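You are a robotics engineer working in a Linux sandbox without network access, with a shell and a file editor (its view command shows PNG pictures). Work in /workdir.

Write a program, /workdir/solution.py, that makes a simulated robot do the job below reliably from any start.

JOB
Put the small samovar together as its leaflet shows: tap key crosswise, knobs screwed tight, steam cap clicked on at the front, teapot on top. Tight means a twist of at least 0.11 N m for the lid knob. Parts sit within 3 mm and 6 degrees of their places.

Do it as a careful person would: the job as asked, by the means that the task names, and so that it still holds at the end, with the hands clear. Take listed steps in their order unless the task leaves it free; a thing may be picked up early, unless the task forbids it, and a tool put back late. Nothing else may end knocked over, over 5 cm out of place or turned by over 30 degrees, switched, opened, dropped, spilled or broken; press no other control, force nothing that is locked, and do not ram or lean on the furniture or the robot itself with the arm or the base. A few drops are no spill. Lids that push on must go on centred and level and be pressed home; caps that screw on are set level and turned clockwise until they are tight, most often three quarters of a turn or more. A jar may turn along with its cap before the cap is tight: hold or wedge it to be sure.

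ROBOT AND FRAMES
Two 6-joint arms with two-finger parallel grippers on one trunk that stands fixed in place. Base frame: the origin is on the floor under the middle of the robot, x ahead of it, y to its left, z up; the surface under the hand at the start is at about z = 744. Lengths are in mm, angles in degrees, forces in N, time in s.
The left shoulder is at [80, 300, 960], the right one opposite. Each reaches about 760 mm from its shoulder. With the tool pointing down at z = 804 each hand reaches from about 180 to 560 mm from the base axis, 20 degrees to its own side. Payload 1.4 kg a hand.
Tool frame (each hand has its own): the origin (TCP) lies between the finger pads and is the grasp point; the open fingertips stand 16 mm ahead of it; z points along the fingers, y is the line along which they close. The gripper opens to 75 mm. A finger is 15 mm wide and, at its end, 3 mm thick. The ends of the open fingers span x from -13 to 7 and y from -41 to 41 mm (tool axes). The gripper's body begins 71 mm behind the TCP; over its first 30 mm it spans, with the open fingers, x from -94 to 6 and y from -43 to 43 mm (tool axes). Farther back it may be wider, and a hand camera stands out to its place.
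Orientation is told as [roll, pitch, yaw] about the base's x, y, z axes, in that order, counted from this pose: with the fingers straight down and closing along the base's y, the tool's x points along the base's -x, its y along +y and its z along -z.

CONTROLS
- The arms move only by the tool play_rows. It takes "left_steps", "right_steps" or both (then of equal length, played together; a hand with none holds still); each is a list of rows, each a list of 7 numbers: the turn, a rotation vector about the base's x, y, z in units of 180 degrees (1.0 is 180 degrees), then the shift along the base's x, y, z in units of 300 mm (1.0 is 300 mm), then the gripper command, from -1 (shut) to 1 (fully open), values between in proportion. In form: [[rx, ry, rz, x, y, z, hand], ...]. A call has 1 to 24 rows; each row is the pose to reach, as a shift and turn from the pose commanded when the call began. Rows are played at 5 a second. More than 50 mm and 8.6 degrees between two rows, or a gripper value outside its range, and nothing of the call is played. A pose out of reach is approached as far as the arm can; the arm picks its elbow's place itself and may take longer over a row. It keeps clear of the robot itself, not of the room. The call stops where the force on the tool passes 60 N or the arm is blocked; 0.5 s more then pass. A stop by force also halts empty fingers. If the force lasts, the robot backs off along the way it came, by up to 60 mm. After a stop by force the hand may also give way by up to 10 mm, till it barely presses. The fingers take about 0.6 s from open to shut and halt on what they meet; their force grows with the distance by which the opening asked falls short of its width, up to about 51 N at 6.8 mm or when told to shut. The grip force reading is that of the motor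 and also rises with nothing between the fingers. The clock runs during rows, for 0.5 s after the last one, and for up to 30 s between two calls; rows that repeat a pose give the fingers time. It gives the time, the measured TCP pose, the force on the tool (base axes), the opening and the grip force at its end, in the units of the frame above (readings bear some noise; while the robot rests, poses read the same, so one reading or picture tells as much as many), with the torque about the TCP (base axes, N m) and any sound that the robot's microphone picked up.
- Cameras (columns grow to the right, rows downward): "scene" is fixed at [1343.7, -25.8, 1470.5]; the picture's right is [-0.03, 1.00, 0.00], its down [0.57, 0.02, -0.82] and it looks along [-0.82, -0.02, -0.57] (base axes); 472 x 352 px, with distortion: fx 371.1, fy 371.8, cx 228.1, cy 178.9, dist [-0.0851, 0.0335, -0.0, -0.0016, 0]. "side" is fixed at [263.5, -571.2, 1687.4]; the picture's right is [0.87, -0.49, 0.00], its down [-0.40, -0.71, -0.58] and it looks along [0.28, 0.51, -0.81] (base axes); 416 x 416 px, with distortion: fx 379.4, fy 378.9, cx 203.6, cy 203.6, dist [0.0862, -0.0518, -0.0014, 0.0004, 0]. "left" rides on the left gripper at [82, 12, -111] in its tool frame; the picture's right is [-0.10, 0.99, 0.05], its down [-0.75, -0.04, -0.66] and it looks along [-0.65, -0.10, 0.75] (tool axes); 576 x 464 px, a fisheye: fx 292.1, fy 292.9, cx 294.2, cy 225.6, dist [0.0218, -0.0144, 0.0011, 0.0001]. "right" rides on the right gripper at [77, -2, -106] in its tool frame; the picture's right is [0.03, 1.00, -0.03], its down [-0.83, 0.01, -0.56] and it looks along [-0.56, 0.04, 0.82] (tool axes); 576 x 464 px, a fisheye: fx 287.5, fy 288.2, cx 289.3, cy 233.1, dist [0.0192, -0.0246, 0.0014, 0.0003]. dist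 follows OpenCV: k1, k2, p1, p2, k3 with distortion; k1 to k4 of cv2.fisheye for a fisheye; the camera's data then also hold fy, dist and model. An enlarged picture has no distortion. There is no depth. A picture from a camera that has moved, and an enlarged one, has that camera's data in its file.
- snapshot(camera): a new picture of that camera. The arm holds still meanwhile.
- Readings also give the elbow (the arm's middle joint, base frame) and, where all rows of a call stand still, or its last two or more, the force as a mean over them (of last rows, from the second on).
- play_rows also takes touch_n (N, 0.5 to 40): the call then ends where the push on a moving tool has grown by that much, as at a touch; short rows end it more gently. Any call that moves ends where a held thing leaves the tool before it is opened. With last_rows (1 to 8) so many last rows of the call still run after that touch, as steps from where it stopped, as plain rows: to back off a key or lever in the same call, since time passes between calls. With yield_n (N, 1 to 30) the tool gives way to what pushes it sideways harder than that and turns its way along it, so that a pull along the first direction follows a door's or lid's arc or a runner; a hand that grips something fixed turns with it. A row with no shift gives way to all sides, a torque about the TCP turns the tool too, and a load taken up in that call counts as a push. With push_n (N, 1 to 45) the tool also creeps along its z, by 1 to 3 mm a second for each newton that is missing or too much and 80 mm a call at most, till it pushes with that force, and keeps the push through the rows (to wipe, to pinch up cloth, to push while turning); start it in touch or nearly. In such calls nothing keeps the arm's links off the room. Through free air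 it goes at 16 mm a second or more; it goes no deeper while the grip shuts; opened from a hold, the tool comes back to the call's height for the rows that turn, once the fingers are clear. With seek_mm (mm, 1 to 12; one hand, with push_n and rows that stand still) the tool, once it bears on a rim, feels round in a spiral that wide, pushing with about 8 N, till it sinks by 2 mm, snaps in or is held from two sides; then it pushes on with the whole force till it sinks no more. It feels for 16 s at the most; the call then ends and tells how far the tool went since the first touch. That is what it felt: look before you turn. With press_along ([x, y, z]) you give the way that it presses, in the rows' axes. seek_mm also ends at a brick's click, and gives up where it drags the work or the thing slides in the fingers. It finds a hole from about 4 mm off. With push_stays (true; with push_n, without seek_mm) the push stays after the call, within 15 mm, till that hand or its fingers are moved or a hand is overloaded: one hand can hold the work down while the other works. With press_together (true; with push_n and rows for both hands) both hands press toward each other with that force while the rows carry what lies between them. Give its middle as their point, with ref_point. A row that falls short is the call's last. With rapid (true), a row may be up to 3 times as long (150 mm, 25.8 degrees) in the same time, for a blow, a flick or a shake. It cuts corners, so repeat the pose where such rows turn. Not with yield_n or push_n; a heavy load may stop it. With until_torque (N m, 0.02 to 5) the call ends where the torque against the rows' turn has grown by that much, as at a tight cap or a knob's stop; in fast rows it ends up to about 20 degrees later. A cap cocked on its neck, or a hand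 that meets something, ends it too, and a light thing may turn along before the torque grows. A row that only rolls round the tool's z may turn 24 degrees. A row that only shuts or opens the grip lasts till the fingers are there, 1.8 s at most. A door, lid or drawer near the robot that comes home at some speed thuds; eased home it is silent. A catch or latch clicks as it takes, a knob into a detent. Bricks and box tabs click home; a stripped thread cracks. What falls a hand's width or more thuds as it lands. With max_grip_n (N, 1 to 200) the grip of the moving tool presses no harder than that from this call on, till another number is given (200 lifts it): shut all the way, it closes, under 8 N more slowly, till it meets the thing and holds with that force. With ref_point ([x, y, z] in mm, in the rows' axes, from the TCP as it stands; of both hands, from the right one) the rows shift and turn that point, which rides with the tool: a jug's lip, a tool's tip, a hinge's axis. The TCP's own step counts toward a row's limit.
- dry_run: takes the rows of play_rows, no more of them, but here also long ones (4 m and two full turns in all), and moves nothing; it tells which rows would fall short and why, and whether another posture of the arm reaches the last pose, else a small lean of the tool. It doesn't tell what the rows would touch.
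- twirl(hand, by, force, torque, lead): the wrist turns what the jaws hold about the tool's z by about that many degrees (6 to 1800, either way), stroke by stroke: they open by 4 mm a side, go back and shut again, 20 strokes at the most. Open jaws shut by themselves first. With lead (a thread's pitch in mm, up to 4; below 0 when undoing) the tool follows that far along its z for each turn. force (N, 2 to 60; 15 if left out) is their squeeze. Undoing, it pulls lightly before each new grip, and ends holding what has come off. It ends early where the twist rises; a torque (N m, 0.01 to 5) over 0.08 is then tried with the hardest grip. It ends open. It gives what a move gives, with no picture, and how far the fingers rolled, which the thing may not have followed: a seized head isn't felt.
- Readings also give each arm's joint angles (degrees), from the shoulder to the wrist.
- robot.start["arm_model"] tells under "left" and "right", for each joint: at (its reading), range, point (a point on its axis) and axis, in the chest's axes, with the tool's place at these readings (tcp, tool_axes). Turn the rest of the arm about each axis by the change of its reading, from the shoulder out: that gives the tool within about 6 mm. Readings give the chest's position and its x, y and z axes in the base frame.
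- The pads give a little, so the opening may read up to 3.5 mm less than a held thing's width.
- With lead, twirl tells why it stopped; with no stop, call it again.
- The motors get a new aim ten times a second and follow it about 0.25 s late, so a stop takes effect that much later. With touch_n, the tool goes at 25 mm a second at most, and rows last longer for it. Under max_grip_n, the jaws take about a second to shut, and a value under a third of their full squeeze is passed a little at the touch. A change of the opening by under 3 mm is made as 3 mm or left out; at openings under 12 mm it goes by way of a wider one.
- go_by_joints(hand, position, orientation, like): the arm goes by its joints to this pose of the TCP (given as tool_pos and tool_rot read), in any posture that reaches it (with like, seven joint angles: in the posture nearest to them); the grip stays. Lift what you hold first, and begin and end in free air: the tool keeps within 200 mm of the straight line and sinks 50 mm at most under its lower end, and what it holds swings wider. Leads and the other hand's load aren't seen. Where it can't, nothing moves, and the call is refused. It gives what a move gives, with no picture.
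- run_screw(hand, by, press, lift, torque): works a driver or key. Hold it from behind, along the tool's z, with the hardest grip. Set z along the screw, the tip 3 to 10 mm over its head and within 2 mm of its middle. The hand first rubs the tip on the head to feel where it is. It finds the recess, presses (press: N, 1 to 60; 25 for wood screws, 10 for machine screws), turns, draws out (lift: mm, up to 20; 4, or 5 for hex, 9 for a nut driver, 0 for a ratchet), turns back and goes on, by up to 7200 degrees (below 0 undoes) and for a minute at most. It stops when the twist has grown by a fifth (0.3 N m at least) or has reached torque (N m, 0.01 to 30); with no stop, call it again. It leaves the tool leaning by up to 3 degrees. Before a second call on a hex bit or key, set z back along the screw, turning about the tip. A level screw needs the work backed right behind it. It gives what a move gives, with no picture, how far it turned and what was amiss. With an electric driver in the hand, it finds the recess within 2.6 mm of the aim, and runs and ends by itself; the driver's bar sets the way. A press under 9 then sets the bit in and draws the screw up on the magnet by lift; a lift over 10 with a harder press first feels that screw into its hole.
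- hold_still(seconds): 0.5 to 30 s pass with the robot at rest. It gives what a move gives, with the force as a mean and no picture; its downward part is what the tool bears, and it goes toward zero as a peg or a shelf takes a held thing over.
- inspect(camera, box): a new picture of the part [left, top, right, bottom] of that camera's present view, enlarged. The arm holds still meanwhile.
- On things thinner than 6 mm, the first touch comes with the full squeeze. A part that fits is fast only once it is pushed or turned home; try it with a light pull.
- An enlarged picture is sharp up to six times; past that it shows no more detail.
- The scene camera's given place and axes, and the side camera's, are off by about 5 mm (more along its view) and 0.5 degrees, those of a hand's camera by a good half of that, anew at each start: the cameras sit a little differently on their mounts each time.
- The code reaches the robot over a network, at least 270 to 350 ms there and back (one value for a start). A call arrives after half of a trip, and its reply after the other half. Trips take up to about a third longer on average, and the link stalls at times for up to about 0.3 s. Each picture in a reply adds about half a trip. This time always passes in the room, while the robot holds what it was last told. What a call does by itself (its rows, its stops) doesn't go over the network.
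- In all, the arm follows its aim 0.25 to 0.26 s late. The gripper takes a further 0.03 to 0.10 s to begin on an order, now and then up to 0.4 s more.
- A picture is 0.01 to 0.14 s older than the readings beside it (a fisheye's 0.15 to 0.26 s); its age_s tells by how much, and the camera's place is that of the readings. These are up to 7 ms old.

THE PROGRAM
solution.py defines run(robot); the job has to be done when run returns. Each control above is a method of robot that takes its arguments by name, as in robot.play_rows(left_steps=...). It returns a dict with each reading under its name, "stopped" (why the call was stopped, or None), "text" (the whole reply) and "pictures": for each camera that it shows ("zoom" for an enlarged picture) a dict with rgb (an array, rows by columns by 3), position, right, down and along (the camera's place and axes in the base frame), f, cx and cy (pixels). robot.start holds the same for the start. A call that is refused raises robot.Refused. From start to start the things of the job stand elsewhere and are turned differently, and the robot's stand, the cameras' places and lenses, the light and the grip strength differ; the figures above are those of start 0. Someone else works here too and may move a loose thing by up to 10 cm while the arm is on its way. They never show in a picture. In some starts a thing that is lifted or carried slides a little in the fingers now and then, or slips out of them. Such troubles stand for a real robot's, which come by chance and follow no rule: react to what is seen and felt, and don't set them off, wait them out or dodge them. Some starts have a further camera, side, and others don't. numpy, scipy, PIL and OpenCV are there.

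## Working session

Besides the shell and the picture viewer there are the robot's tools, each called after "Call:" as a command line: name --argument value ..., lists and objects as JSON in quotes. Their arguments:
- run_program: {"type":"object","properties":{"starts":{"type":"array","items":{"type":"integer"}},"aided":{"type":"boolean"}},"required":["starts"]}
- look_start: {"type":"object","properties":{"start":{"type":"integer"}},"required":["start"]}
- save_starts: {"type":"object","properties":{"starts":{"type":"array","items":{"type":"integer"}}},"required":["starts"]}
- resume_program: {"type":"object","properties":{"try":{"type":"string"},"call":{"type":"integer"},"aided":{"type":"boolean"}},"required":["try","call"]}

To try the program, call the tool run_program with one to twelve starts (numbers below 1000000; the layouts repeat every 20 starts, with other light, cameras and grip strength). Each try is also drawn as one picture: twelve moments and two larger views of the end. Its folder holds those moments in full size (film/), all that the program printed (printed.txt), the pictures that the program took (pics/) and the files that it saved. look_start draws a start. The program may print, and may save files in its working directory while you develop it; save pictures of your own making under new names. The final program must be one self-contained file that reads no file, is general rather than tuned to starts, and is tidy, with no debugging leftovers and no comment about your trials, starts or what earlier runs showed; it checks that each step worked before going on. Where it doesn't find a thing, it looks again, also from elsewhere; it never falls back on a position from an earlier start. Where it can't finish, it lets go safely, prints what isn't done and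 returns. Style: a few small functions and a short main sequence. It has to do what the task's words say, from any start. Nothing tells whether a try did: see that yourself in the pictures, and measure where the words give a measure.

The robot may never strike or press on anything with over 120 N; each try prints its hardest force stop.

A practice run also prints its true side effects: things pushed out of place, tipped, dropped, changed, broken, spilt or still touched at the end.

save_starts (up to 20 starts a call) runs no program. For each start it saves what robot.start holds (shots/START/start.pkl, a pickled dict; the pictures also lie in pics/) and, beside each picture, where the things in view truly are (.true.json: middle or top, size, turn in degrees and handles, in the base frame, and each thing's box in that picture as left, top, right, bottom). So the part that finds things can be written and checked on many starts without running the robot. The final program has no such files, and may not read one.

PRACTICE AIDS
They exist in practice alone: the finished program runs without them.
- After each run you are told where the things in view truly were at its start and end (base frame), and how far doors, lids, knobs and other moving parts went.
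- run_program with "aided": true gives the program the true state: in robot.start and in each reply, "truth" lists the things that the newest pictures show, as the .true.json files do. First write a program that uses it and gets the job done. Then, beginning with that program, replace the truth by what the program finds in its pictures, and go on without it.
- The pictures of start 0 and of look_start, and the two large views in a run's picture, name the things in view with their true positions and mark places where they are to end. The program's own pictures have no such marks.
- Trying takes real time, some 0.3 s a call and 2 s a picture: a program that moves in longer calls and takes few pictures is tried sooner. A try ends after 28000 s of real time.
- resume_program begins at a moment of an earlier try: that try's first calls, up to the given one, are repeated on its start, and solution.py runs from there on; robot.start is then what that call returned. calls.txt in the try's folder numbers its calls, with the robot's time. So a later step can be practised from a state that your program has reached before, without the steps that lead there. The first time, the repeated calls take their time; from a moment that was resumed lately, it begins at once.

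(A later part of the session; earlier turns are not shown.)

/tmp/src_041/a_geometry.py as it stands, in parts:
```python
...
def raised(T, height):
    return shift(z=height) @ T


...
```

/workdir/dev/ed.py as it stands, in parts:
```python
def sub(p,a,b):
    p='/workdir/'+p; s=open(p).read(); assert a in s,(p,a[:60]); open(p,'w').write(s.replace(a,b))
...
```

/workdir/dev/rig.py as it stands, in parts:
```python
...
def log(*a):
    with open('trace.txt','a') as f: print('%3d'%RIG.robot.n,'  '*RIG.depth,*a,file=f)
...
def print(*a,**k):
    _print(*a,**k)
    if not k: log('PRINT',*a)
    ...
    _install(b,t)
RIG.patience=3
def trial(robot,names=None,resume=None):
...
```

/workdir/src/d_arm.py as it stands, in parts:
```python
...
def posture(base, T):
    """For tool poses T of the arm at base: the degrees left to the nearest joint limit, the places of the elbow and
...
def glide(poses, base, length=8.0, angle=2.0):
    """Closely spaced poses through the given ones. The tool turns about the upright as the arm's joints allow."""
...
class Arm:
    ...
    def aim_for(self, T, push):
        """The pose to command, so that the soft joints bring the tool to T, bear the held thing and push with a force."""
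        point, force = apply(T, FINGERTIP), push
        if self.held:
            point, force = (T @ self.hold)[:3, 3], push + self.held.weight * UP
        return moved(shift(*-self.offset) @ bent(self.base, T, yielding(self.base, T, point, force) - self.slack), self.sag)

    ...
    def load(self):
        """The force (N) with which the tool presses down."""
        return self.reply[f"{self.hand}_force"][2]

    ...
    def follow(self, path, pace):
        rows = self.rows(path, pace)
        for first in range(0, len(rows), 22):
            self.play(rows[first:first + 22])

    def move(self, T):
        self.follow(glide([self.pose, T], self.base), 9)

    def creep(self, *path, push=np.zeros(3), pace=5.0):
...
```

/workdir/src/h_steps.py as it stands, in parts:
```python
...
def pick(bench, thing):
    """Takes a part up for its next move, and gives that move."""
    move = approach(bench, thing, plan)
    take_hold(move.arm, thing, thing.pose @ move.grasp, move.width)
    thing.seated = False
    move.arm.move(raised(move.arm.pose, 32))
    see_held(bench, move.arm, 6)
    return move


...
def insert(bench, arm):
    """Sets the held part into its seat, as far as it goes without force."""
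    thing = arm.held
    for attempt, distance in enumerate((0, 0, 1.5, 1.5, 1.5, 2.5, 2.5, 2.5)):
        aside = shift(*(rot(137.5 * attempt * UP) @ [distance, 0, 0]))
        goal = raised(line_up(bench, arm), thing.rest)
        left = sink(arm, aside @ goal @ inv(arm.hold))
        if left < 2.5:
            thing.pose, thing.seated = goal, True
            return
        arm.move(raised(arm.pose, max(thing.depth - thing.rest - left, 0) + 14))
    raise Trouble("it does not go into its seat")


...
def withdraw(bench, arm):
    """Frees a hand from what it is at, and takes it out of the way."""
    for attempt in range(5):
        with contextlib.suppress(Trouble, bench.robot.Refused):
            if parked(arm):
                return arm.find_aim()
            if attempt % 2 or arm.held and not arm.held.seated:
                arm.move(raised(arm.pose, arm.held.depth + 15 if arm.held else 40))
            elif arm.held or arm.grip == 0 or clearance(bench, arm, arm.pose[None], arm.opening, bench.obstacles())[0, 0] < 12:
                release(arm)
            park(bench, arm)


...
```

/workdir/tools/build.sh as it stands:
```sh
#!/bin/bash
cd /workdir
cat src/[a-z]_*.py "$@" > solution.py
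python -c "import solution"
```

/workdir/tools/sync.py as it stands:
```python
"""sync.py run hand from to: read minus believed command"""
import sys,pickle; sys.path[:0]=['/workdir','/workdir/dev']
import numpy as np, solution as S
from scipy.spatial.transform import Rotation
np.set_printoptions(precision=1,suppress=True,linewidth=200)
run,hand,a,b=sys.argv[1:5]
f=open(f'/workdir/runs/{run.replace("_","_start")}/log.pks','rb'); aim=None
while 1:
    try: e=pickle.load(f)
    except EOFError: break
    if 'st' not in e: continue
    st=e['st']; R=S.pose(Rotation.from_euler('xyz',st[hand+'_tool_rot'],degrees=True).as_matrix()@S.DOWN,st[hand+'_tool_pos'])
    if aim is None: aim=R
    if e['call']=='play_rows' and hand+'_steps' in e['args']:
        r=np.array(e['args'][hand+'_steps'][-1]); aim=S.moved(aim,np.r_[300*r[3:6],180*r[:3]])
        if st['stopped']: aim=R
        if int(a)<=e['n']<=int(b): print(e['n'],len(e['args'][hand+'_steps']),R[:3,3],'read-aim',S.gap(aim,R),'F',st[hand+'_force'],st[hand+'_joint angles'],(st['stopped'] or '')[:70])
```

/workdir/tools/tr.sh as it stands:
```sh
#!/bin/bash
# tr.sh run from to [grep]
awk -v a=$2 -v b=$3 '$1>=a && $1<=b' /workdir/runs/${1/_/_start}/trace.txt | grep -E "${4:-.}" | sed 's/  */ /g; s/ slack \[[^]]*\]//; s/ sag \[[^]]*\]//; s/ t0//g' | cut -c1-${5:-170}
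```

```bash
cd /workdir && tools/tr.sh 053_101 0 2000 'PRESS|TROUBLE|plan_press|plan_drag|PRINT|MISFIT' 400 | sed -E 's/ M \[[^]]*\]//; s/ J \[[^]]*\]//; s/\| [^|]*\|/|/' | cut -c1-190 | tail -52
```

```text
134 plan_press steam cap left lean 20 w 18.7 cost 8.5 
138 MISFIT steam cap [-0.6 -0.5 2.1 0.0] true 494 28 909 y-71 / 446 33 900 y83 / 479 30 839 y83
147 PRESS want [-0.3 0.0 -3.8] F [3.6 -2.6 5.6] dev [0.0 0.0 0.0 0.0 0.0 0.0] aim [-8.8 4.9 -18.1 1.9 3.2 -0.2] 493 28 909 y-71 | 479 30 839 y83 []
148 PRESS want [-0.6 0.1 -7.5] F [1.7 -1.6 9.2] dev [-0.4 -0.6 -1.1 -0.0 0.3 -0.2] aim [-17.9 10.6 -33.0 3.7 5.9 -0.1] 493 28 909 y-71 | 479 30 839 y83 []
149 PRESS want [-0.9 0.1 -11.3] F [-3.5 2.8 8.5] dev [-1.8 -0.6 -2.2 0.1 0.6 -0.2] aim [-26.5 16.1 -46.9 5.4 8.6 -0.1] 493 28 909 y-71 | 479 30 839 y83 []
150 PRESS want [-1.2 0.1 -15.0] F [-2.3 1.3 13.4] dev [-3.1 -0.5 -3.3 0.1 0.8 -0.2] aim [-35.6 21.9 -59.9 7.2 11.5 -0.1] 493 28 909 y-71 | 479 30 839 y83 []
151 PRESS want [-1.5 0.1 -18.8] F [-1.5 1.6 16.6] dev [-3.4 -0.9 -4.2 0.3 1.2 -0.3] aim [-46.0 28.3 -72.4 8.9 14.2 -0.1] 493 28 909 y-71 | 479 30 839 y83 []
152 PRESS want [-1.8 0.2 -22.5] F [-0.4 0.7 21.4] dev [-5.2 -0.4 -6.5 0.6 1.5 -0.3] aim [-55.3 34.0 -82.5 10.5 16.9 -0.1] 493 28 909 y-71 | 479 30 839 y83 []
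153 PRESS want [-2.1 0.2 -26.3] F [0.0 0.5 24.0] dev [-5.7 -0.5 -8.6 0.5 2.0 -0.4] aim [-66.2 40.6 -91.9 12.4 19.4 -0.1] 493 28 909 y-69 | 479 30 839 y83 []
154 PRESS want [-2.3 0.2 -30.1] F [3.0 -0.7 26.1] dev [-6.9 -0.3 -15.6 0.8 2.4 -0.5] aim [-76.5 47.0 -95.5 14.0 22.0 0.0] 493 28 909 y-67 | 479 30 839 y83 []
155 PRESS want [-2.6 0.3 -33.8] F [-1.3 1.1 27.7] dev [-7.6 -0.7 -16.8 0.9 2.6 -0.5] aim [-87.5 54.3 -104.0 15.8 24.8 0.0] 493 28 909 y-67 | 479 30 839 y83 []
156 PRESS want [-2.9 0.3 -37.6] F [1.5 0.5 31.9] dev [-8.1 -1.2 -17.7 0.8 2.8 -0.7] aim [-98.9 61.6 -111.9 17.7 27.7 0.1] 493 28 909 y-67 | 479 30 839 y83 []
157 PRESS want [-3.2 0.3 -41.3] F [-5.5 3.9 33.1] dev [-8.8 -1.1 -19.0 1.0 3.0 -0.8] aim [-110.1 68.5 -118.6 19.4 30.4 0.2] 493 28 909 y-67 | 479 30 839 y83 []
158 PRESS want [-3.5 0.3 -45.1] F [11.3 -7.0 42.0] dev [-9.2 -1.7 -19.3 0.9 3.0 -0.8] aim [-121.6 76.1 -125.4 21.4 33.5 0.2] 493 28 909 y-67 | 479 30 839 y83 []
159 PRESS want [-3.2 0.3 -41.3] F [-0.6 2.1 34.6] dev [-8.6 -1.1 -18.8 0.9 2.8 -0.7] aim [-110.3 68.5 -118.8 19.5 30.6 0.1] 493 28 909 y-67 | 479 30 839 y83 []
160 PRESS want [-2.9 0.3 -37.6] F [2.3 -0.3 33.0] dev [-7.8 -1.2 -18.0 1.0 2.8 -0.6] aim [-99.2 61.6 -111.6 17.5 27.7 0.1] 493 28 909 y-67 | 479 30 839 y83 []
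161 PRESS want [-2.6 0.3 -33.8] F [6.8 -4.1 30.0] dev [-6.6 0.7 -16.8 0.9 2.6 -0.4] aim [-88.6 52.8 -104.0 15.7 24.9 -0.1] 493 28 909 y-67 | 479 30 839 y83 []
162 PRESS want [-2.3 0.2 -30.1] F [2.8 -1.5 27.2] dev [-6.4 0.2 -15.9 1.0 2.5 -0.4] aim [-77.0 46.5 -95.2 13.7 21.9 -0.1] 493 28 909 y-67 | 479 30 839 y83 []
163 PRESS want [-2.1 0.2 -26.3] F [5.2 -3.5 23.9] dev [-4.9 0.7 -10.6 0.6 1.8 -0.2] aim [-67.0 39.4 -89.9 12.3 19.6 -0.2] 493 28 909 y-67 | 479 30 839 y83 []
164 PRESS want [-1.8 0.2 -22.5] F [-3.2 1.5 19.4] dev [-3.8 0.5 -8.5 0.5 1.6 -0.1] aim [-56.7 33.1 -80.5 10.5 16.8 -0.3] 493 28 909 y-67 | 479 30 839 y83 []
165 PRESS want [-1.5 0.1 -18.8] F [3.0 -2.1 17.8] dev [-3.4 -0.5 -7.0 0.5 1.4 -0.1] aim [-46.1 27.9 -69.5 8.7 14.0 -0.3] 493 28 909 y-67 | 479 30 839 y83 []
166 PRESS want [-1.2 0.1 -15.0] F [-2.6 2.1 11.7] dev [-3.1 -0.4 -6.3 0.5 1.3 -0.1] aim [-35.7 21.8 -56.8 6.9 11.0 -0.2] 493 28 909 y-67 | 479 30 839 y83 []
167 PRESS want [-0.9 0.1 -11.3] F [7.4 -3.7 11.8] dev [-1.8 -1.2 -4.7 0.3 0.7 -0.2] aim [-26.5 16.8 -44.3 5.2 8.5 -0.1] 493 28 909 y-67 | 479 30 839 y83 []
168 PRESS want [-0.6 0.1 -7.5] F [8.0 -4.5 9.2] dev [-0.0 0.5 -4.0 0.3 0.5 0.1] aim [-18.3 9.5 -30.0 3.4 5.7 -0.3] 493 28 909 y-67 | 479 30 839 y83 []
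169 PRESS want [-0.3 0.0 -3.8] F [2.7 -1.3 3.7] dev [-0.5 -0.4 -2.9 0.4 0.6 -0.1] aim [-8.3 5.3 -15.1 1.5 2.6 -0.1] 493 28 909 y-67 | 479 30 839 y83 []
170 PRESS want [-0.0 0.0 -0.0] F [-3.4 2.7 -0.7] dev [-0.0 0.0 -1.8 0.4 0.2 0.1] aim [0.2 0.1 0.6 -0.3 -0.1 -0.2] 494 28 910 y-67 | 479 30 839 y83 []
174 PRINT steam cap: it has not clicked on
191 plan_press steam cap left lean -46 w 12.0 cost 5.3 
195 MISFIT steam cap [-0.4 -0.1 2.6 0.0] true 494 28 909 y-67 / 446 33 900 y83 / 479 30 839 y83
203 PRESS want [-0.3 0.0 -3.8] F [-1.9 1.2 2.6] dev [0.0 0.0 0.0 0.0 0.0 0.0] aim [-3.5 4.2 -21.1 2.4 1.3 0.0] 494 28 909 y-66 | 479 30 839 y83 []
204 PRESS want [-0.6 0.1 -7.7] F [4.1 -0.8 7.4] dev [-0.0 -0.1 -1.7 0.1 0.1 -0.0] aim [-7.5 9.8 -40.0 5.5 2.8 0.1] 494 28 909 y-66 | 479 30 839 y83 []
205 PRESS want [-0.9 0.1 -11.5] F [-9.0 1.3 8.9] dev [-1.2 0.3 -3.3 0.3 0.6 -0.2] aim [-11.1 15.4 -58.3 8.5 3.8 0.1] 494 28 909 y-66 t1 | 479 30 839 y83 []
206 PRESS want [-1.2 0.1 -15.3] F [7.6 -2.0 14.8] dev [-0.2 0.9 -3.7 0.4 0.5 -0.1] aim [-17.8 21.4 -77.4 11.8 5.5 -0.2] 494 28 909 y-66 t1 | 479 30 839 y83 []
207 PRESS want [-1.5 0.2 -19.2] F [2.9 -1.0 18.5] dev [-1.6 0.4 -5.3 0.5 0.7 -0.3] aim [-22.9 29.0 -94.7 14.9 6.8 -0.4] 494 28 909 y-66 t1 | 479 30 839 y83 []
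208 PRESS want [-1.8 0.2 -23.0] F [-0.7 -0.9 21.3] dev [-2.5 0.2 -6.8 0.6 0.7 -0.4] aim [-29.1 36.9 -111.3 18.1 8.2 -0.7] 494 28 909 y-66 t1 | 479 30 839 y83 []
209 PRESS want [-2.1 0.2 -26.8] F [-1.2 -1.4 24.9] dev [-3.7 0.5 -9.2 0.9 0.9 -0.5] aim [-35.7 44.8 -126.2 21.0 9.6 -1.2] 494 28 909 y-66 t1 | 479 30 839 y83 []
210 PRESS want [-2.4 0.3 -30.7] F [-2.7 -0.2 23.6] dev [-4.7 -0.0 -14.6 1.3 1.2 -0.5] aim [-43.2 54.1 -137.5 23.8 10.7 -2.0] 494 28 908 y-66 t2 | 479 30 839 y83 []
211 PRESS want [-2.7 0.3 -34.5] F [3.2 -1.0 30.2] dev [-4.4 0.3 -16.7 1.7 1.5 -0.4] aim [-52.4 62.9 -151.1 26.7 12.0 -2.8] 494 28 908 y-66 t2 | 479 30 839 y83 []
212 PRESS want [-3.0 0.4 -38.4] F [-5.9 1.1 31.5] dev [-5.0 0.4 -18.6 1.8 1.1 -0.6] aim [-61.3 72.4 -164.2 29.7 13.7 -3.4] 494 28 908 y-66 | 479 30 839 y83 ['snap']
213 PRESS want [-2.7 0.3 -34.5] F [-0.1 -1.8 28.9] dev [-4.9 0.2 -17.4 1.7 1.0 -0.6] aim [-51.9 63.0 -150.4 26.7 12.4 -2.5] 494 28 908 y-66 | 479 30 839 y83 ['snap']
214 PRESS want [-2.4 0.3 -30.7] F [0.9 -1.3 27.4] dev [-4.0 0.5 -14.3 1.6 1.0 -0.7] aim [-43.9 53.6 -137.8 23.6 10.9 -1.6] 494 28 908 y-66 | 479 30 839 y83 ['snap']
215 PRESS want [-2.1 0.2 -26.8] F [-0.1 -0.6 23.2] dev [-3.4 0.8 -10.4 1.2 0.7 -0.5] aim [-36.1 44.6 -125.0 20.7 9.8 -1.1] 494 28 908 y-66 | 479 30 839 y83 ['snap']
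216 PRESS want [-1.8 0.2 -23.0] F [3.9 -0.9 21.1] dev [-3.1 0.4 -9.2 1.0 0.7 -0.5] aim [-28.5 36.8 -108.8 17.6 8.2 -0.6] 494 28 908 y-66 | 479 30 839 y83 ['snap']
217 PRESS want [-1.5 0.2 -19.2] F [1.3 -0.1 16.8] dev [-1.9 -0.2 -6.5 0.7 0.7 -0.4] aim [-22.6 29.6 -93.5 14.7 6.7 -0.2] 494 28 908 y-66 | 479 30 839 y83 ['snap']
218 PRESS want [-1.2 0.1 -15.3] F [-3.8 0.9 12.1] dev [-1.7 -0.1 -5.6 0.6 0.8 -0.4] aim [-16.4 22.4 -75.5 11.5 5.1 0.1] 494 28 908 y-66 | 479 30 839 y83 ['snap']
219 PRESS want [-0.9 0.1 -11.5] F [0.5 -0.1 10.6] dev [-0.8 -0.1 -4.3 0.3 0.5 -0.3] aim [-11.5 15.8 -57.3 8.6 3.9 0.2] 494 28 908 y-66 | 479 30 839 y83 ['snap']
220 PRESS want [-0.6 0.1 -7.7] F [1.9 -0.4 8.0] dev [-0.4 -0.6 -3.1 0.0 0.4 -0.1] aim [-7.1 10.3 -38.6 5.6 2.5 0.1] 494 28 908 y-66 | 479 30 839 y83 ['snap']
221 TROUBLE it has slipped out of the fingers stopped in row 6 (left hand): the held thing left the tool; the commanded pose is now the measured one
221 PRINT steam cap: it has slipped out of the fingers
235 PRINT steam cap: enough
235 PRINT Giving up enough
237 PRINT Not done: tap key, lid knob 1, lid knob 2, steam cap, crown, teapot, teapot lid
```

```bash
cd /workdir && tools/build.sh && cat tools/texts.py; python3 - <<'E'
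import pickle
f=open('/workdir/runs/053_start100/log.pks','rb')
while 1:
    try: e=pickle.load(f)
    except EOFError: break
    if e.get('n') in (61,62,82) and 'text' in e: print(e['n'],[l for l in e['text'].split('\n') if not l.startswith(('right','chest'))])
E
python3 tools/sync.py 053_100 left 57 84 | cut -c1-220; sed -n '/^def spot/,/^def [a-z_]*(/p' src/g_sight.py
```

```text
import sys,pickle,numpy as np
run,a,b=sys.argv[1:4]; pat=sys.argv[4:]
f=open(f'/workdir/runs/{run.replace("_","_start")}/log.pks','rb')
while 1:
    try: e=pickle.load(f)
    except EOFError: break
    if e['call']=='play_rows' and int(a)<=e['n']<=int(b):
        h='left' if 'left_steps' in e['args'] else 'right'; r=np.array(e['args'][h+'_steps']); st=e['st']
        print(e['n'],h[0],len(r),np.round(np.r_[r[-1,3:6]*300,r[-1,:3]*180]).astype(int).tolist(),'P',st[h+'_tool_pos'],st[h+'_tool_rot'],'J',st[h+'_joint angles'],'F',st[h+'_force'],*[l[:200] for l in e['text'].split('\n') if not l.startswith(('time_s','left','right','chest'))])
61 ['time_s: 138.5', 'left_tool_pos: [560.0, -15.3, 1071.4]', 'left_tool_rot: [5.4, -50.2, -55.7]', 'left_force: [7.5, -3.7, -0.6]', 'left_moment: [0.06, 0.09, 0.05]', 'left_opening: 47.2', 'left_grip_force: 31.5', 'left_joint angles: [29.3, 50.8, 0.0, 21.2, 59.2, 75.3, -17.1]', 'left_elbow: [256.1, 190.1, 1127.0]', 'left hand out of reach, approached as far as the arm can: row 9 (row 9: the arm is stretched; short by 5.0 mm and 0.0 degrees)', "left joints allow a turn about the tool's z of: [10.0, 0.0]"]
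62 ['time_s: 139.9', 'left_tool_pos: [561.7, -17.0, 1082.1]', 'left_tool_rot: [6.6, -51.7, -56.4]', 'left_force: [-0.1, 0.7, -2.1]', 'left_moment: [-0.02, -0.05, -0.01]', 'left_opening: 47.2', 'left_grip_force: 31.8', 'left_joint angles: [29.4, 52.4, 0.0, 16.4, 60.7, 75.4, -16.9]', 'left_elbow: [258.7, 187.1, 1121.1]', 'left hand out of reach, approached as far as the arm can: row 3 (row 3: the arm is stretched; short by 6.0 mm and 0.0 degrees)', "left joints allow a turn about the tool's z of: [100.0, 0.0]"]
82 ['time_s: 176.1', 'left_tool_pos: [538.9, -26.4, 1079.8]', 'left_tool_rot: [4.8, -49.5, -56.0]', 'left_force: [-0.2, 0.1, -1.0]', 'left_moment: [0.0, 0.0, -0.01]', 'left_opening: 47.2', 'left_grip_force: 31.8', 'left_joint angles: [31.5, 58.5, 0.0, 2.2, 71.1, 76.2, -16.1]', 'left_elbow: [268.9, 172.0, 1098.0]', "left joints allow a turn about the tool's z of: [0.0, -50.0]", 'stops so far: 1', 'stopped in row 19 (left hand): the arm was blocked; the commanded pose is now the measured one']
57 16 [ 560.2  -17.7 1006.8] read-aim [ -4.6   4.8 -13.9   1.4   2.4   0.7] F [-7.0, 4.2, -4.9] [29.5, 41.0, 0.0, 54.3, 36.6, 75.2, -17.3] 
61 9 [ 560.   -15.3 1071.4] read-aim [ -3.4   4.  -18.    1.2   1.9   0.1] F [7.5, -3.7, -0.6] [29.3, 50.8, 0.0, 21.2, 59.2, 75.3, -17.1] 
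62 11 [ 561.7  -17.  1082.1] read-aim [ -3.9   3.1 -90.1   2.1   2.9   0.2] F [-0.1, 0.7, -2.1] [29.4, 52.4, 0.0, 16.4, 60.7, 75.4, -16.9] 
63 11 [ 565.6  -18.5 1091.9] read-aim [  -2.1    2.4 -163.6    2.4    3.7    0.1] F [0.7, -0.2, -2.9] [29.3, 52.4, 0.0, 15.3, 59.6, 75.1, -16.7] 
64 11 [ 568.5  -19.4 1109.9] read-aim [  -1.1    2.2 -229.4    2.4    3.6    0.2] F [0.5, -0.5, -1.4] [29.2, 51.1, 0.0, 15.6, 57.5, 75.1, -16.4] 
65 11 [ 569.9  -20.8 1124.6] read-aim [  -1.4    1.3 -299.4    2.6    4.2    0.2] F [0.7, 0.6, -2.3] [29.2, 50.4, 0.0, 14.9, 56.2, 74.9, -16.2] 
78 5 [ 542.3  -29.2 1089.6] read-aim [  28.6    2.4 -230.3    3.5    4.9   -0.5] F [1.7, -1.4, 0.6] [31.6, 58.1, 0.0, 1.9, 69.5, 76.2, -16.1] 
82 19 [ 538.9  -26.4 1079.8] read-aim [0. 0. 0. 0. 0. 0.] F [-0.2, 0.1, -1.0] [31.5, 58.5, 0.0, 2.2, 71.1, 76.2, -16.1] stopped in row 19 (left hand): the arm was blocked; the commanded pose
83 11 [ 543.4  -27.4 1090.9] read-aim [  2.5  -0.1 -71.2   0.8   0.8   0. ] F [-0.2, -0.4, -5.5] [31.4, 53.1, 0.0, 11.9, 65.1, 76.2, -16.1] 
84 11 [ 544.7  -29.8 1103.3] read-aim [   1.9   -1.8 -141.6    1.2    1.3   -0.1] F [2.6, -0.2, -5.6] [31.5, 51.5, 0.0, 13.5, 62.8, 76.2, -15.9] 
def spot(bench, arm, thing, reach, turns, detail=None):
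    """Sees a part of the samovar, and looks farther round if it is not where it was."""
    if see(bench, arm, thing, reach, turns, detail).match < FAIR and see(bench, arm, thing, 45, 30, detail).match < FAIR:
        raise Trouble(f"the {thing.name} is not where it was")


def see_held(bench, arm, reach=3.0):
```

```bash
cd /workdir && grep -n '\.move(' src/*.py dev/r[0-9].py; python3 - <<'E'
import sys; sys.path.insert(0,'dev')
from ed import sub
sub('src/d_arm.py','''    def move(self, T):
        self.follow(glide([self.pose, T], self.base), 9)
''','''    def rise(self, height):
        """Moves straight up by some height, or by as much of it as the joints allow."""
        path = glide([self.pose, raised(self.pose, height)], self.base, 4)
        room = posture(self.shoulder, np.array([self.aim_for(T, np.zeros(3)) for T in path]))[0]
        self.follow(path[room >= min(room[0], 0)], 9)
''')
sub('src/h_steps.py','move.arm.move(raised(move.arm.pose, 32))','move.arm.rise(32)')
sub('src/h_steps.py','arm.move(raised(arm.pose, max(thing.depth - thing.rest - left, 0) + 14))','arm.rise(max(thing.depth - thing.rest - left, 0) + 14)')
sub('src/h_steps.py','arm.move(raised(arm.pose, arm.held.depth + 15 if arm.held else 40))','arm.rise(arm.held.depth + 15 if arm.held else 40)')
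E
cat src/g_sight.py
```

```text
src/g_sight.py:133:            picture.move(arm.pose @ inv(before))
src/h_steps.py:181:    move.arm.move(raised(move.arm.pose, 32))
src/h_steps.py:255:        arm.move(raised(arm.pose, max(thing.depth - thing.rest - left, 0) + 14))
src/h_steps.py:445:                arm.move(raised(arm.pose, arm.held.depth + 15 if arm.held else 40))
dev/r2.py:15:        a.ease(); a.move(raised(a.pose,14))


# ---------------------------------------------------------------- finding things

def in_sight(picture, points):
    """The pixels of some points, and which of the points the picture shows."""
    pixels = picture.project(points)
    seen = ((pixels > 0) & (pixels < picture.size - 1)).all(1)
    for shape, place in picture.blockers:
        seen[seen] = ~shape.hides(apply(inv(place), points[seen]), apply(inv(place), picture.pose[:3, 3]))
    return np.round(pixels).astype(int), seen


def tinted(picture, thing, pixels):
    return TINTS[thing.tint](*picture.rgb[pixels[:, 1], pixels[:, 0]].T / picture.brightness)


def likeness(picture, thing, T):
    """From 0 to 1: how much of a thing would be in sight at this pose, and how far the picture has its colour there."""
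    centre = apply(T, thing.shape.centre)
    if norm(centre - picture.pose[:3, 3]) > 500 and any(norm(centre - place) < 15 for place in thing.not_at):
        return 0.0
    if any(norm(centre - apply(place, shape.centre)) < 0.4 * shape.radius for shape, place in picture.blockers):
        return 0.0
    pixels, seen = in_sight(picture, apply(T, thing.shape.core.skin))
    return min(tinted(picture, thing, pixels[seen]).sum() / len(seen) / 0.7, 1.0)


def resting_spread(T, height=0.8):
    """How far the pose of a thing that rests on the table may be from one that was guessed."""
    return [30, 30, height, 1.5, 1.5, 30] if T[2, 2] > 0.99 else [30, 30, max(height, 2.5), 10, 10, 20]


def search(bench, picture, thing, middle, reach, height=0.8):
    """The best fit of a thing that rests, in any of its ways, within reach of a point and at its height."""
    picture, shape = bench.blocked(picture, thing), bench.figure(thing)
    cell = max(0.14 * norm(picture.pose[:3, 3] - middle), shape.radius)
    count = int(np.ceil(2 * reach / cell))
    steps = (np.arange(count) - (count - 1) / 2) * 2 * reach / count
    places = [middle + [x, y, 0] for x in steps for y in steps]
    best = Fit(np.eye(4))
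    for tilt in thing.tilts:
        period = 360 if tilt else 0 if shape.marks else thing.period
        guesses = [thing.resting(tilt, turn, place) for place in places for turn in np.arange(0, period or 1, 15)]
        starts = []
        for T, _ in candidates(picture, shape.core, guesses, 1.2 * reach / count, level=True)[:200]:
            if len(starts) < 8 and likeness(picture, thing, T) > 0.5:
                starts.append(2 * [bench.grounded(thing, T, picture.pose[:3, 3])])
        fit = locate([picture], shape, starts, lambda T: resting_spread(T, height), 180,
                     lambda f: f.match * likeness(picture, thing, f.pose))
        fit.match *= likeness(picture, thing, fit.pose)
        best = max(best, fit, key=lambda f: f.match)
    return best


def view_of(bench, camera, point, radius):
    """An enlarged picture from a fixed camera."""
    lens = bench.fixed[camera]
    picture = enlarge(bench.robot, camera, lens, apply(inv(lens.pose), point), radius)
    picture.pose[:3, 3], picture.blockers = lens.pose[:3, 3], [(TRUNK, np.eye(4))]
    return picture


def find_samovar(bench):
    """Finds the samovar, and with it the table's height. The fixed cameras' places are made to agree on it."""
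    fits, middle, first = {}, np.array([460.0, -50.0, bench.level]), bench.body.pose is None
    height = 12 if first else 0.8
    for camera in bench.fixed:
        rough = search(bench, view_of(bench, camera, middle + 60 * UP, 360), bench.body, middle, 270, height)
        if rough.match > 0.1:
            place = np.r_[rough.pose[:2, 3], bench.level]
            fits[camera] = search(bench, view_of(bench, camera, place + BODY.core.centre, 150), bench.body, place, 50, height)
    best = max(fits.values(), key=lambda f: f.match, default=Fit(np.eye(4)))
    if best.match > FAIR:
        reversed_by_error = bench.key.done and abs(gap(bench.body.pose, best.pose)[5]) > 90
        bench.update(bench.body, upright(best.pose, BODY) @ spin(180 * reversed_by_error))
    elif first:
        raise Trouble("the samovar is not to be seen")
    if first:
        bench.level = best.pose[2, 3]
        for camera, fit in fits.items():
            bench.fixed[camera].pose[:3, 3] += gap(fit.pose, best.pose)[:3] * (fit.match > FAIR)


def find_board(bench, board, side):
    """Finds the blue board on one side of the samovar by its colour, then by its edges."""
    middle = bench.on_board(bench.body.pose[:2, 3] + [0, 300 * side])
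    steps = np.arange(-260, 261, 4.0)
    grid = middle + np.array([(x, y, 0) for y in steps for x in steps])
    votes, pictures = np.zeros(len(grid), np.float32), []
    for camera in bench.fixed:
        pictures.append(bench.blocked(view_of(bench, camera, middle, 300), board))
        pixels, seen = in_sight(pictures[-1], grid)
        votes[seen] += tinted(pictures[-1], board, pixels[seen]) - 0.05
    found = []
    for turn in range(-180, 0, 3):
        inside = (abs(apply(spin(-turn), grid - middle)[:, :2]) < [102, 135]).all(1)
        scores = cv2.filter2D(votes.reshape(len(steps), -1), -1, np.float32(inside).reshape(len(steps), -1),
                              borderType=cv2.BORDER_CONSTANT)
        found.append((scores.max(), turn, scores.argmax()))
    _, turn, k = max(found)
    T = pose(rot(turn * UP), grid[k] - BOARD_TOP * UP)
    board.pose = refine(pictures[:1], board.shape, T, T, [5, 5, 0.5, 0.2, 0.2, 2], (3, 2, 1.5, 1)).pose


def upright(T, shape):
    """A pose stood upright about the shape's middle."""
    return about(apply(T, shape.centre), rotvec(swing(T[:3, 2], UP))) @ T


def see(bench, arm, thing, reach=8.0, turns=0, detail=None, anchor=True):
    """Looks at a standing thing with a hand's camera. With anchor that puts the hand's pose right, else the thing's.

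    reach and turns tell how far it may be from where it is thought to be; detail is a ball to enlarge as well.
    """
    shape, standing = bench.figure(thing), thing.pose[2, 2] > 0.98
    pictures = [bench.blocked(arm.look(thing.centre, 0.9 * shape.radius + reach), thing)]
    steps = min(turns, 90) // 15 * (thing is bench.key)
    twists = 15 * np.arange(-steps, steps + 1) if standing or not turns else (0, -14, 14, 166, 180, 194)
    guesses = [about(thing.centre, twist * UP) @ thing.pose for twist in twists]
    spread = np.r_[np.full(3, reach), 3, 3, 5] if standing else np.r_[np.full(3, reach), 3 + np.full(3, min(turns, 7))]
    fit, before = fit_near(pictures[0], shape, guesses, reach, spread, turns * standing), arm.pose
    loose = thing.parent and not thing.seated
    if fit.match < (thing.fair if loose else FAIR) or loose and fit.match < GOOD and likeness(pictures[0], thing, fit.pose) < 0.3:
        return Fit(fit.pose)
    if detail:
        pictures.append(bench.blocked(arm.look(apply(fit.pose @ inv(thing.pose), detail[0]), detail[1]), thing))
        fit = refine(pictures, shape, explore(pictures, shape, fit.pose, fit.pose, spread, 2.5), fit.pose, spread, (1.5, 1.0), 400)
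    if standing:
        doubt = np.linalg.inv(fit.information + np.diag(1 / spread ** 2))[3:5, 3:5]
        arm.learn_level(fit.pose[:3, 2], 6 * doubt + 0.15 * np.eye(2))
        for picture in pictures:
            picture.move(arm.pose @ inv(before))
        T = arm.pose @ inv(before) @ fit.pose
        fit = refine(pictures, shape, T, upright(T, shape), [reach, reach, reach, 0.3, 0.3, 5], (1.5, 1.0), 400)
    step = anchor * (apply(thing.pose, shape.core.centre) - apply(fit.pose, shape.core.centre))
    if norm(arm.offset + step) > 40 or arm.knows_errors and norm(step[:2]) > 18:  # it is the thing that has moved
        moving = bench.body if thing.seated else thing
        bench.update(moving, shift(*-step[:2]) @ moving.pose)
        step[:2] = 0
    arm.offset = arm.offset + step
    bench.update(thing, thing.unspun(shift(*step) @ fit.pose, thing.pose))
    return fit


def spot(bench, arm, thing, reach, turns, detail=None):
    """Sees a part of the samovar, and looks farther round if it is not where it was."""
    if see(bench, arm, thing, reach, turns, detail).match < FAIR and see(bench, arm, thing, 45, 30, detail).match < FAIR:
        raise Trouble(f"the {thing.name} is not where it was")


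def see_held(bench, arm, reach=3.0):
    """Looks at the thing in a hand and notes how it sits between the fingers."""
    thing, tool = arm.held, arm.pose
    picture = bench.blocked(arm.look(apply(tool @ arm.hold, thing.shape.centre), 0.9 * thing.shape.radius + reach + 4), thing)
    axes = np.kron(np.eye(2), tool[:3, :3])
    spread = axes @ np.diag([reach, 1.5, reach, 2, 4 + reach / 2, 2]) ** 2 @ axes.T
    pivots = (0, -10, 10) if reach > 5 else (0,)
    fit = fit_near(picture, thing.shape, [tool @ pose(rot([0, a, 0])) @ arm.hold for a in pivots], reach, spread, 12)
    if fit.match > FAIR:
        arm.hold = thing.unspun(inv(arm.pose) @ fit.pose, arm.hold)
    return fit


def find(bench, thing):
    """Finds a loose part with the fixed cameras: where it was last, or by its board."""
    best, places = Fit(np.eye(4)), [*map(bench.on_board, [thing.home.centre, *thing.last_near]), *bench.ledges(thing)]
    for place, camera in itertools.product(places, bench.fixed):
        if (camera, *place) not in bench.views:
            bench.views[(camera, *place)] = view_of(bench, camera, place, 200)
        best = max(best, search(bench, bench.views[(camera, *place)], thing, place, 175), key=lambda f: f.match)
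        if best.match > GOOD:
            break
    if best.match > (GOOD if thing.sure or thing.not_at else FAIR):
        thing.pose, thing.sure = best.pose, best.match > GOOD
    return best


def find_nearby(bench, arm, thing, place, reach):
    """Looks for a loose part near a place with a hand's camera. Tells whether it is there."""
    place = np.r_[place[:2], max(bench.floor(place), bench.level + BOARD_TOP)]
    fit = search(bench, arm.look(place, reach + thing.shape.radius), thing, place, reach, 5)
    if fit.match > thing.fair + 0.1:
        thing.pose = fit.pose
    return thing.pose is fit.pose


def survey(bench):
    """Finds everything on the table, the large things first."""
    bench.views.clear()
    find_samovar(bench)
    for board, side in zip(bench.boards, (1, -1)):
        find_board(bench, board, side)
    for thing in sorted(bench.parts, key=lambda t: -t.shape.radius):
        if not thing.seated and not bench.holder(thing):
            find(bench, thing)
```

```bash
cd /workdir && cat dev/r1.py && sed -i 's/^RIG.patience=3/RIG.patience=6/' dev/rig.py && tools/build.sh dev/rig.py dev/r1.py && python3 -c "import solution" && rm -rf /tmp/src_054 && cp -r src /tmp/src_054 && df -h /workdir | tail -1
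```

```text
def run(robot):
    trial(robot)
/dev/vda        252G   12G   70G  15% /
```

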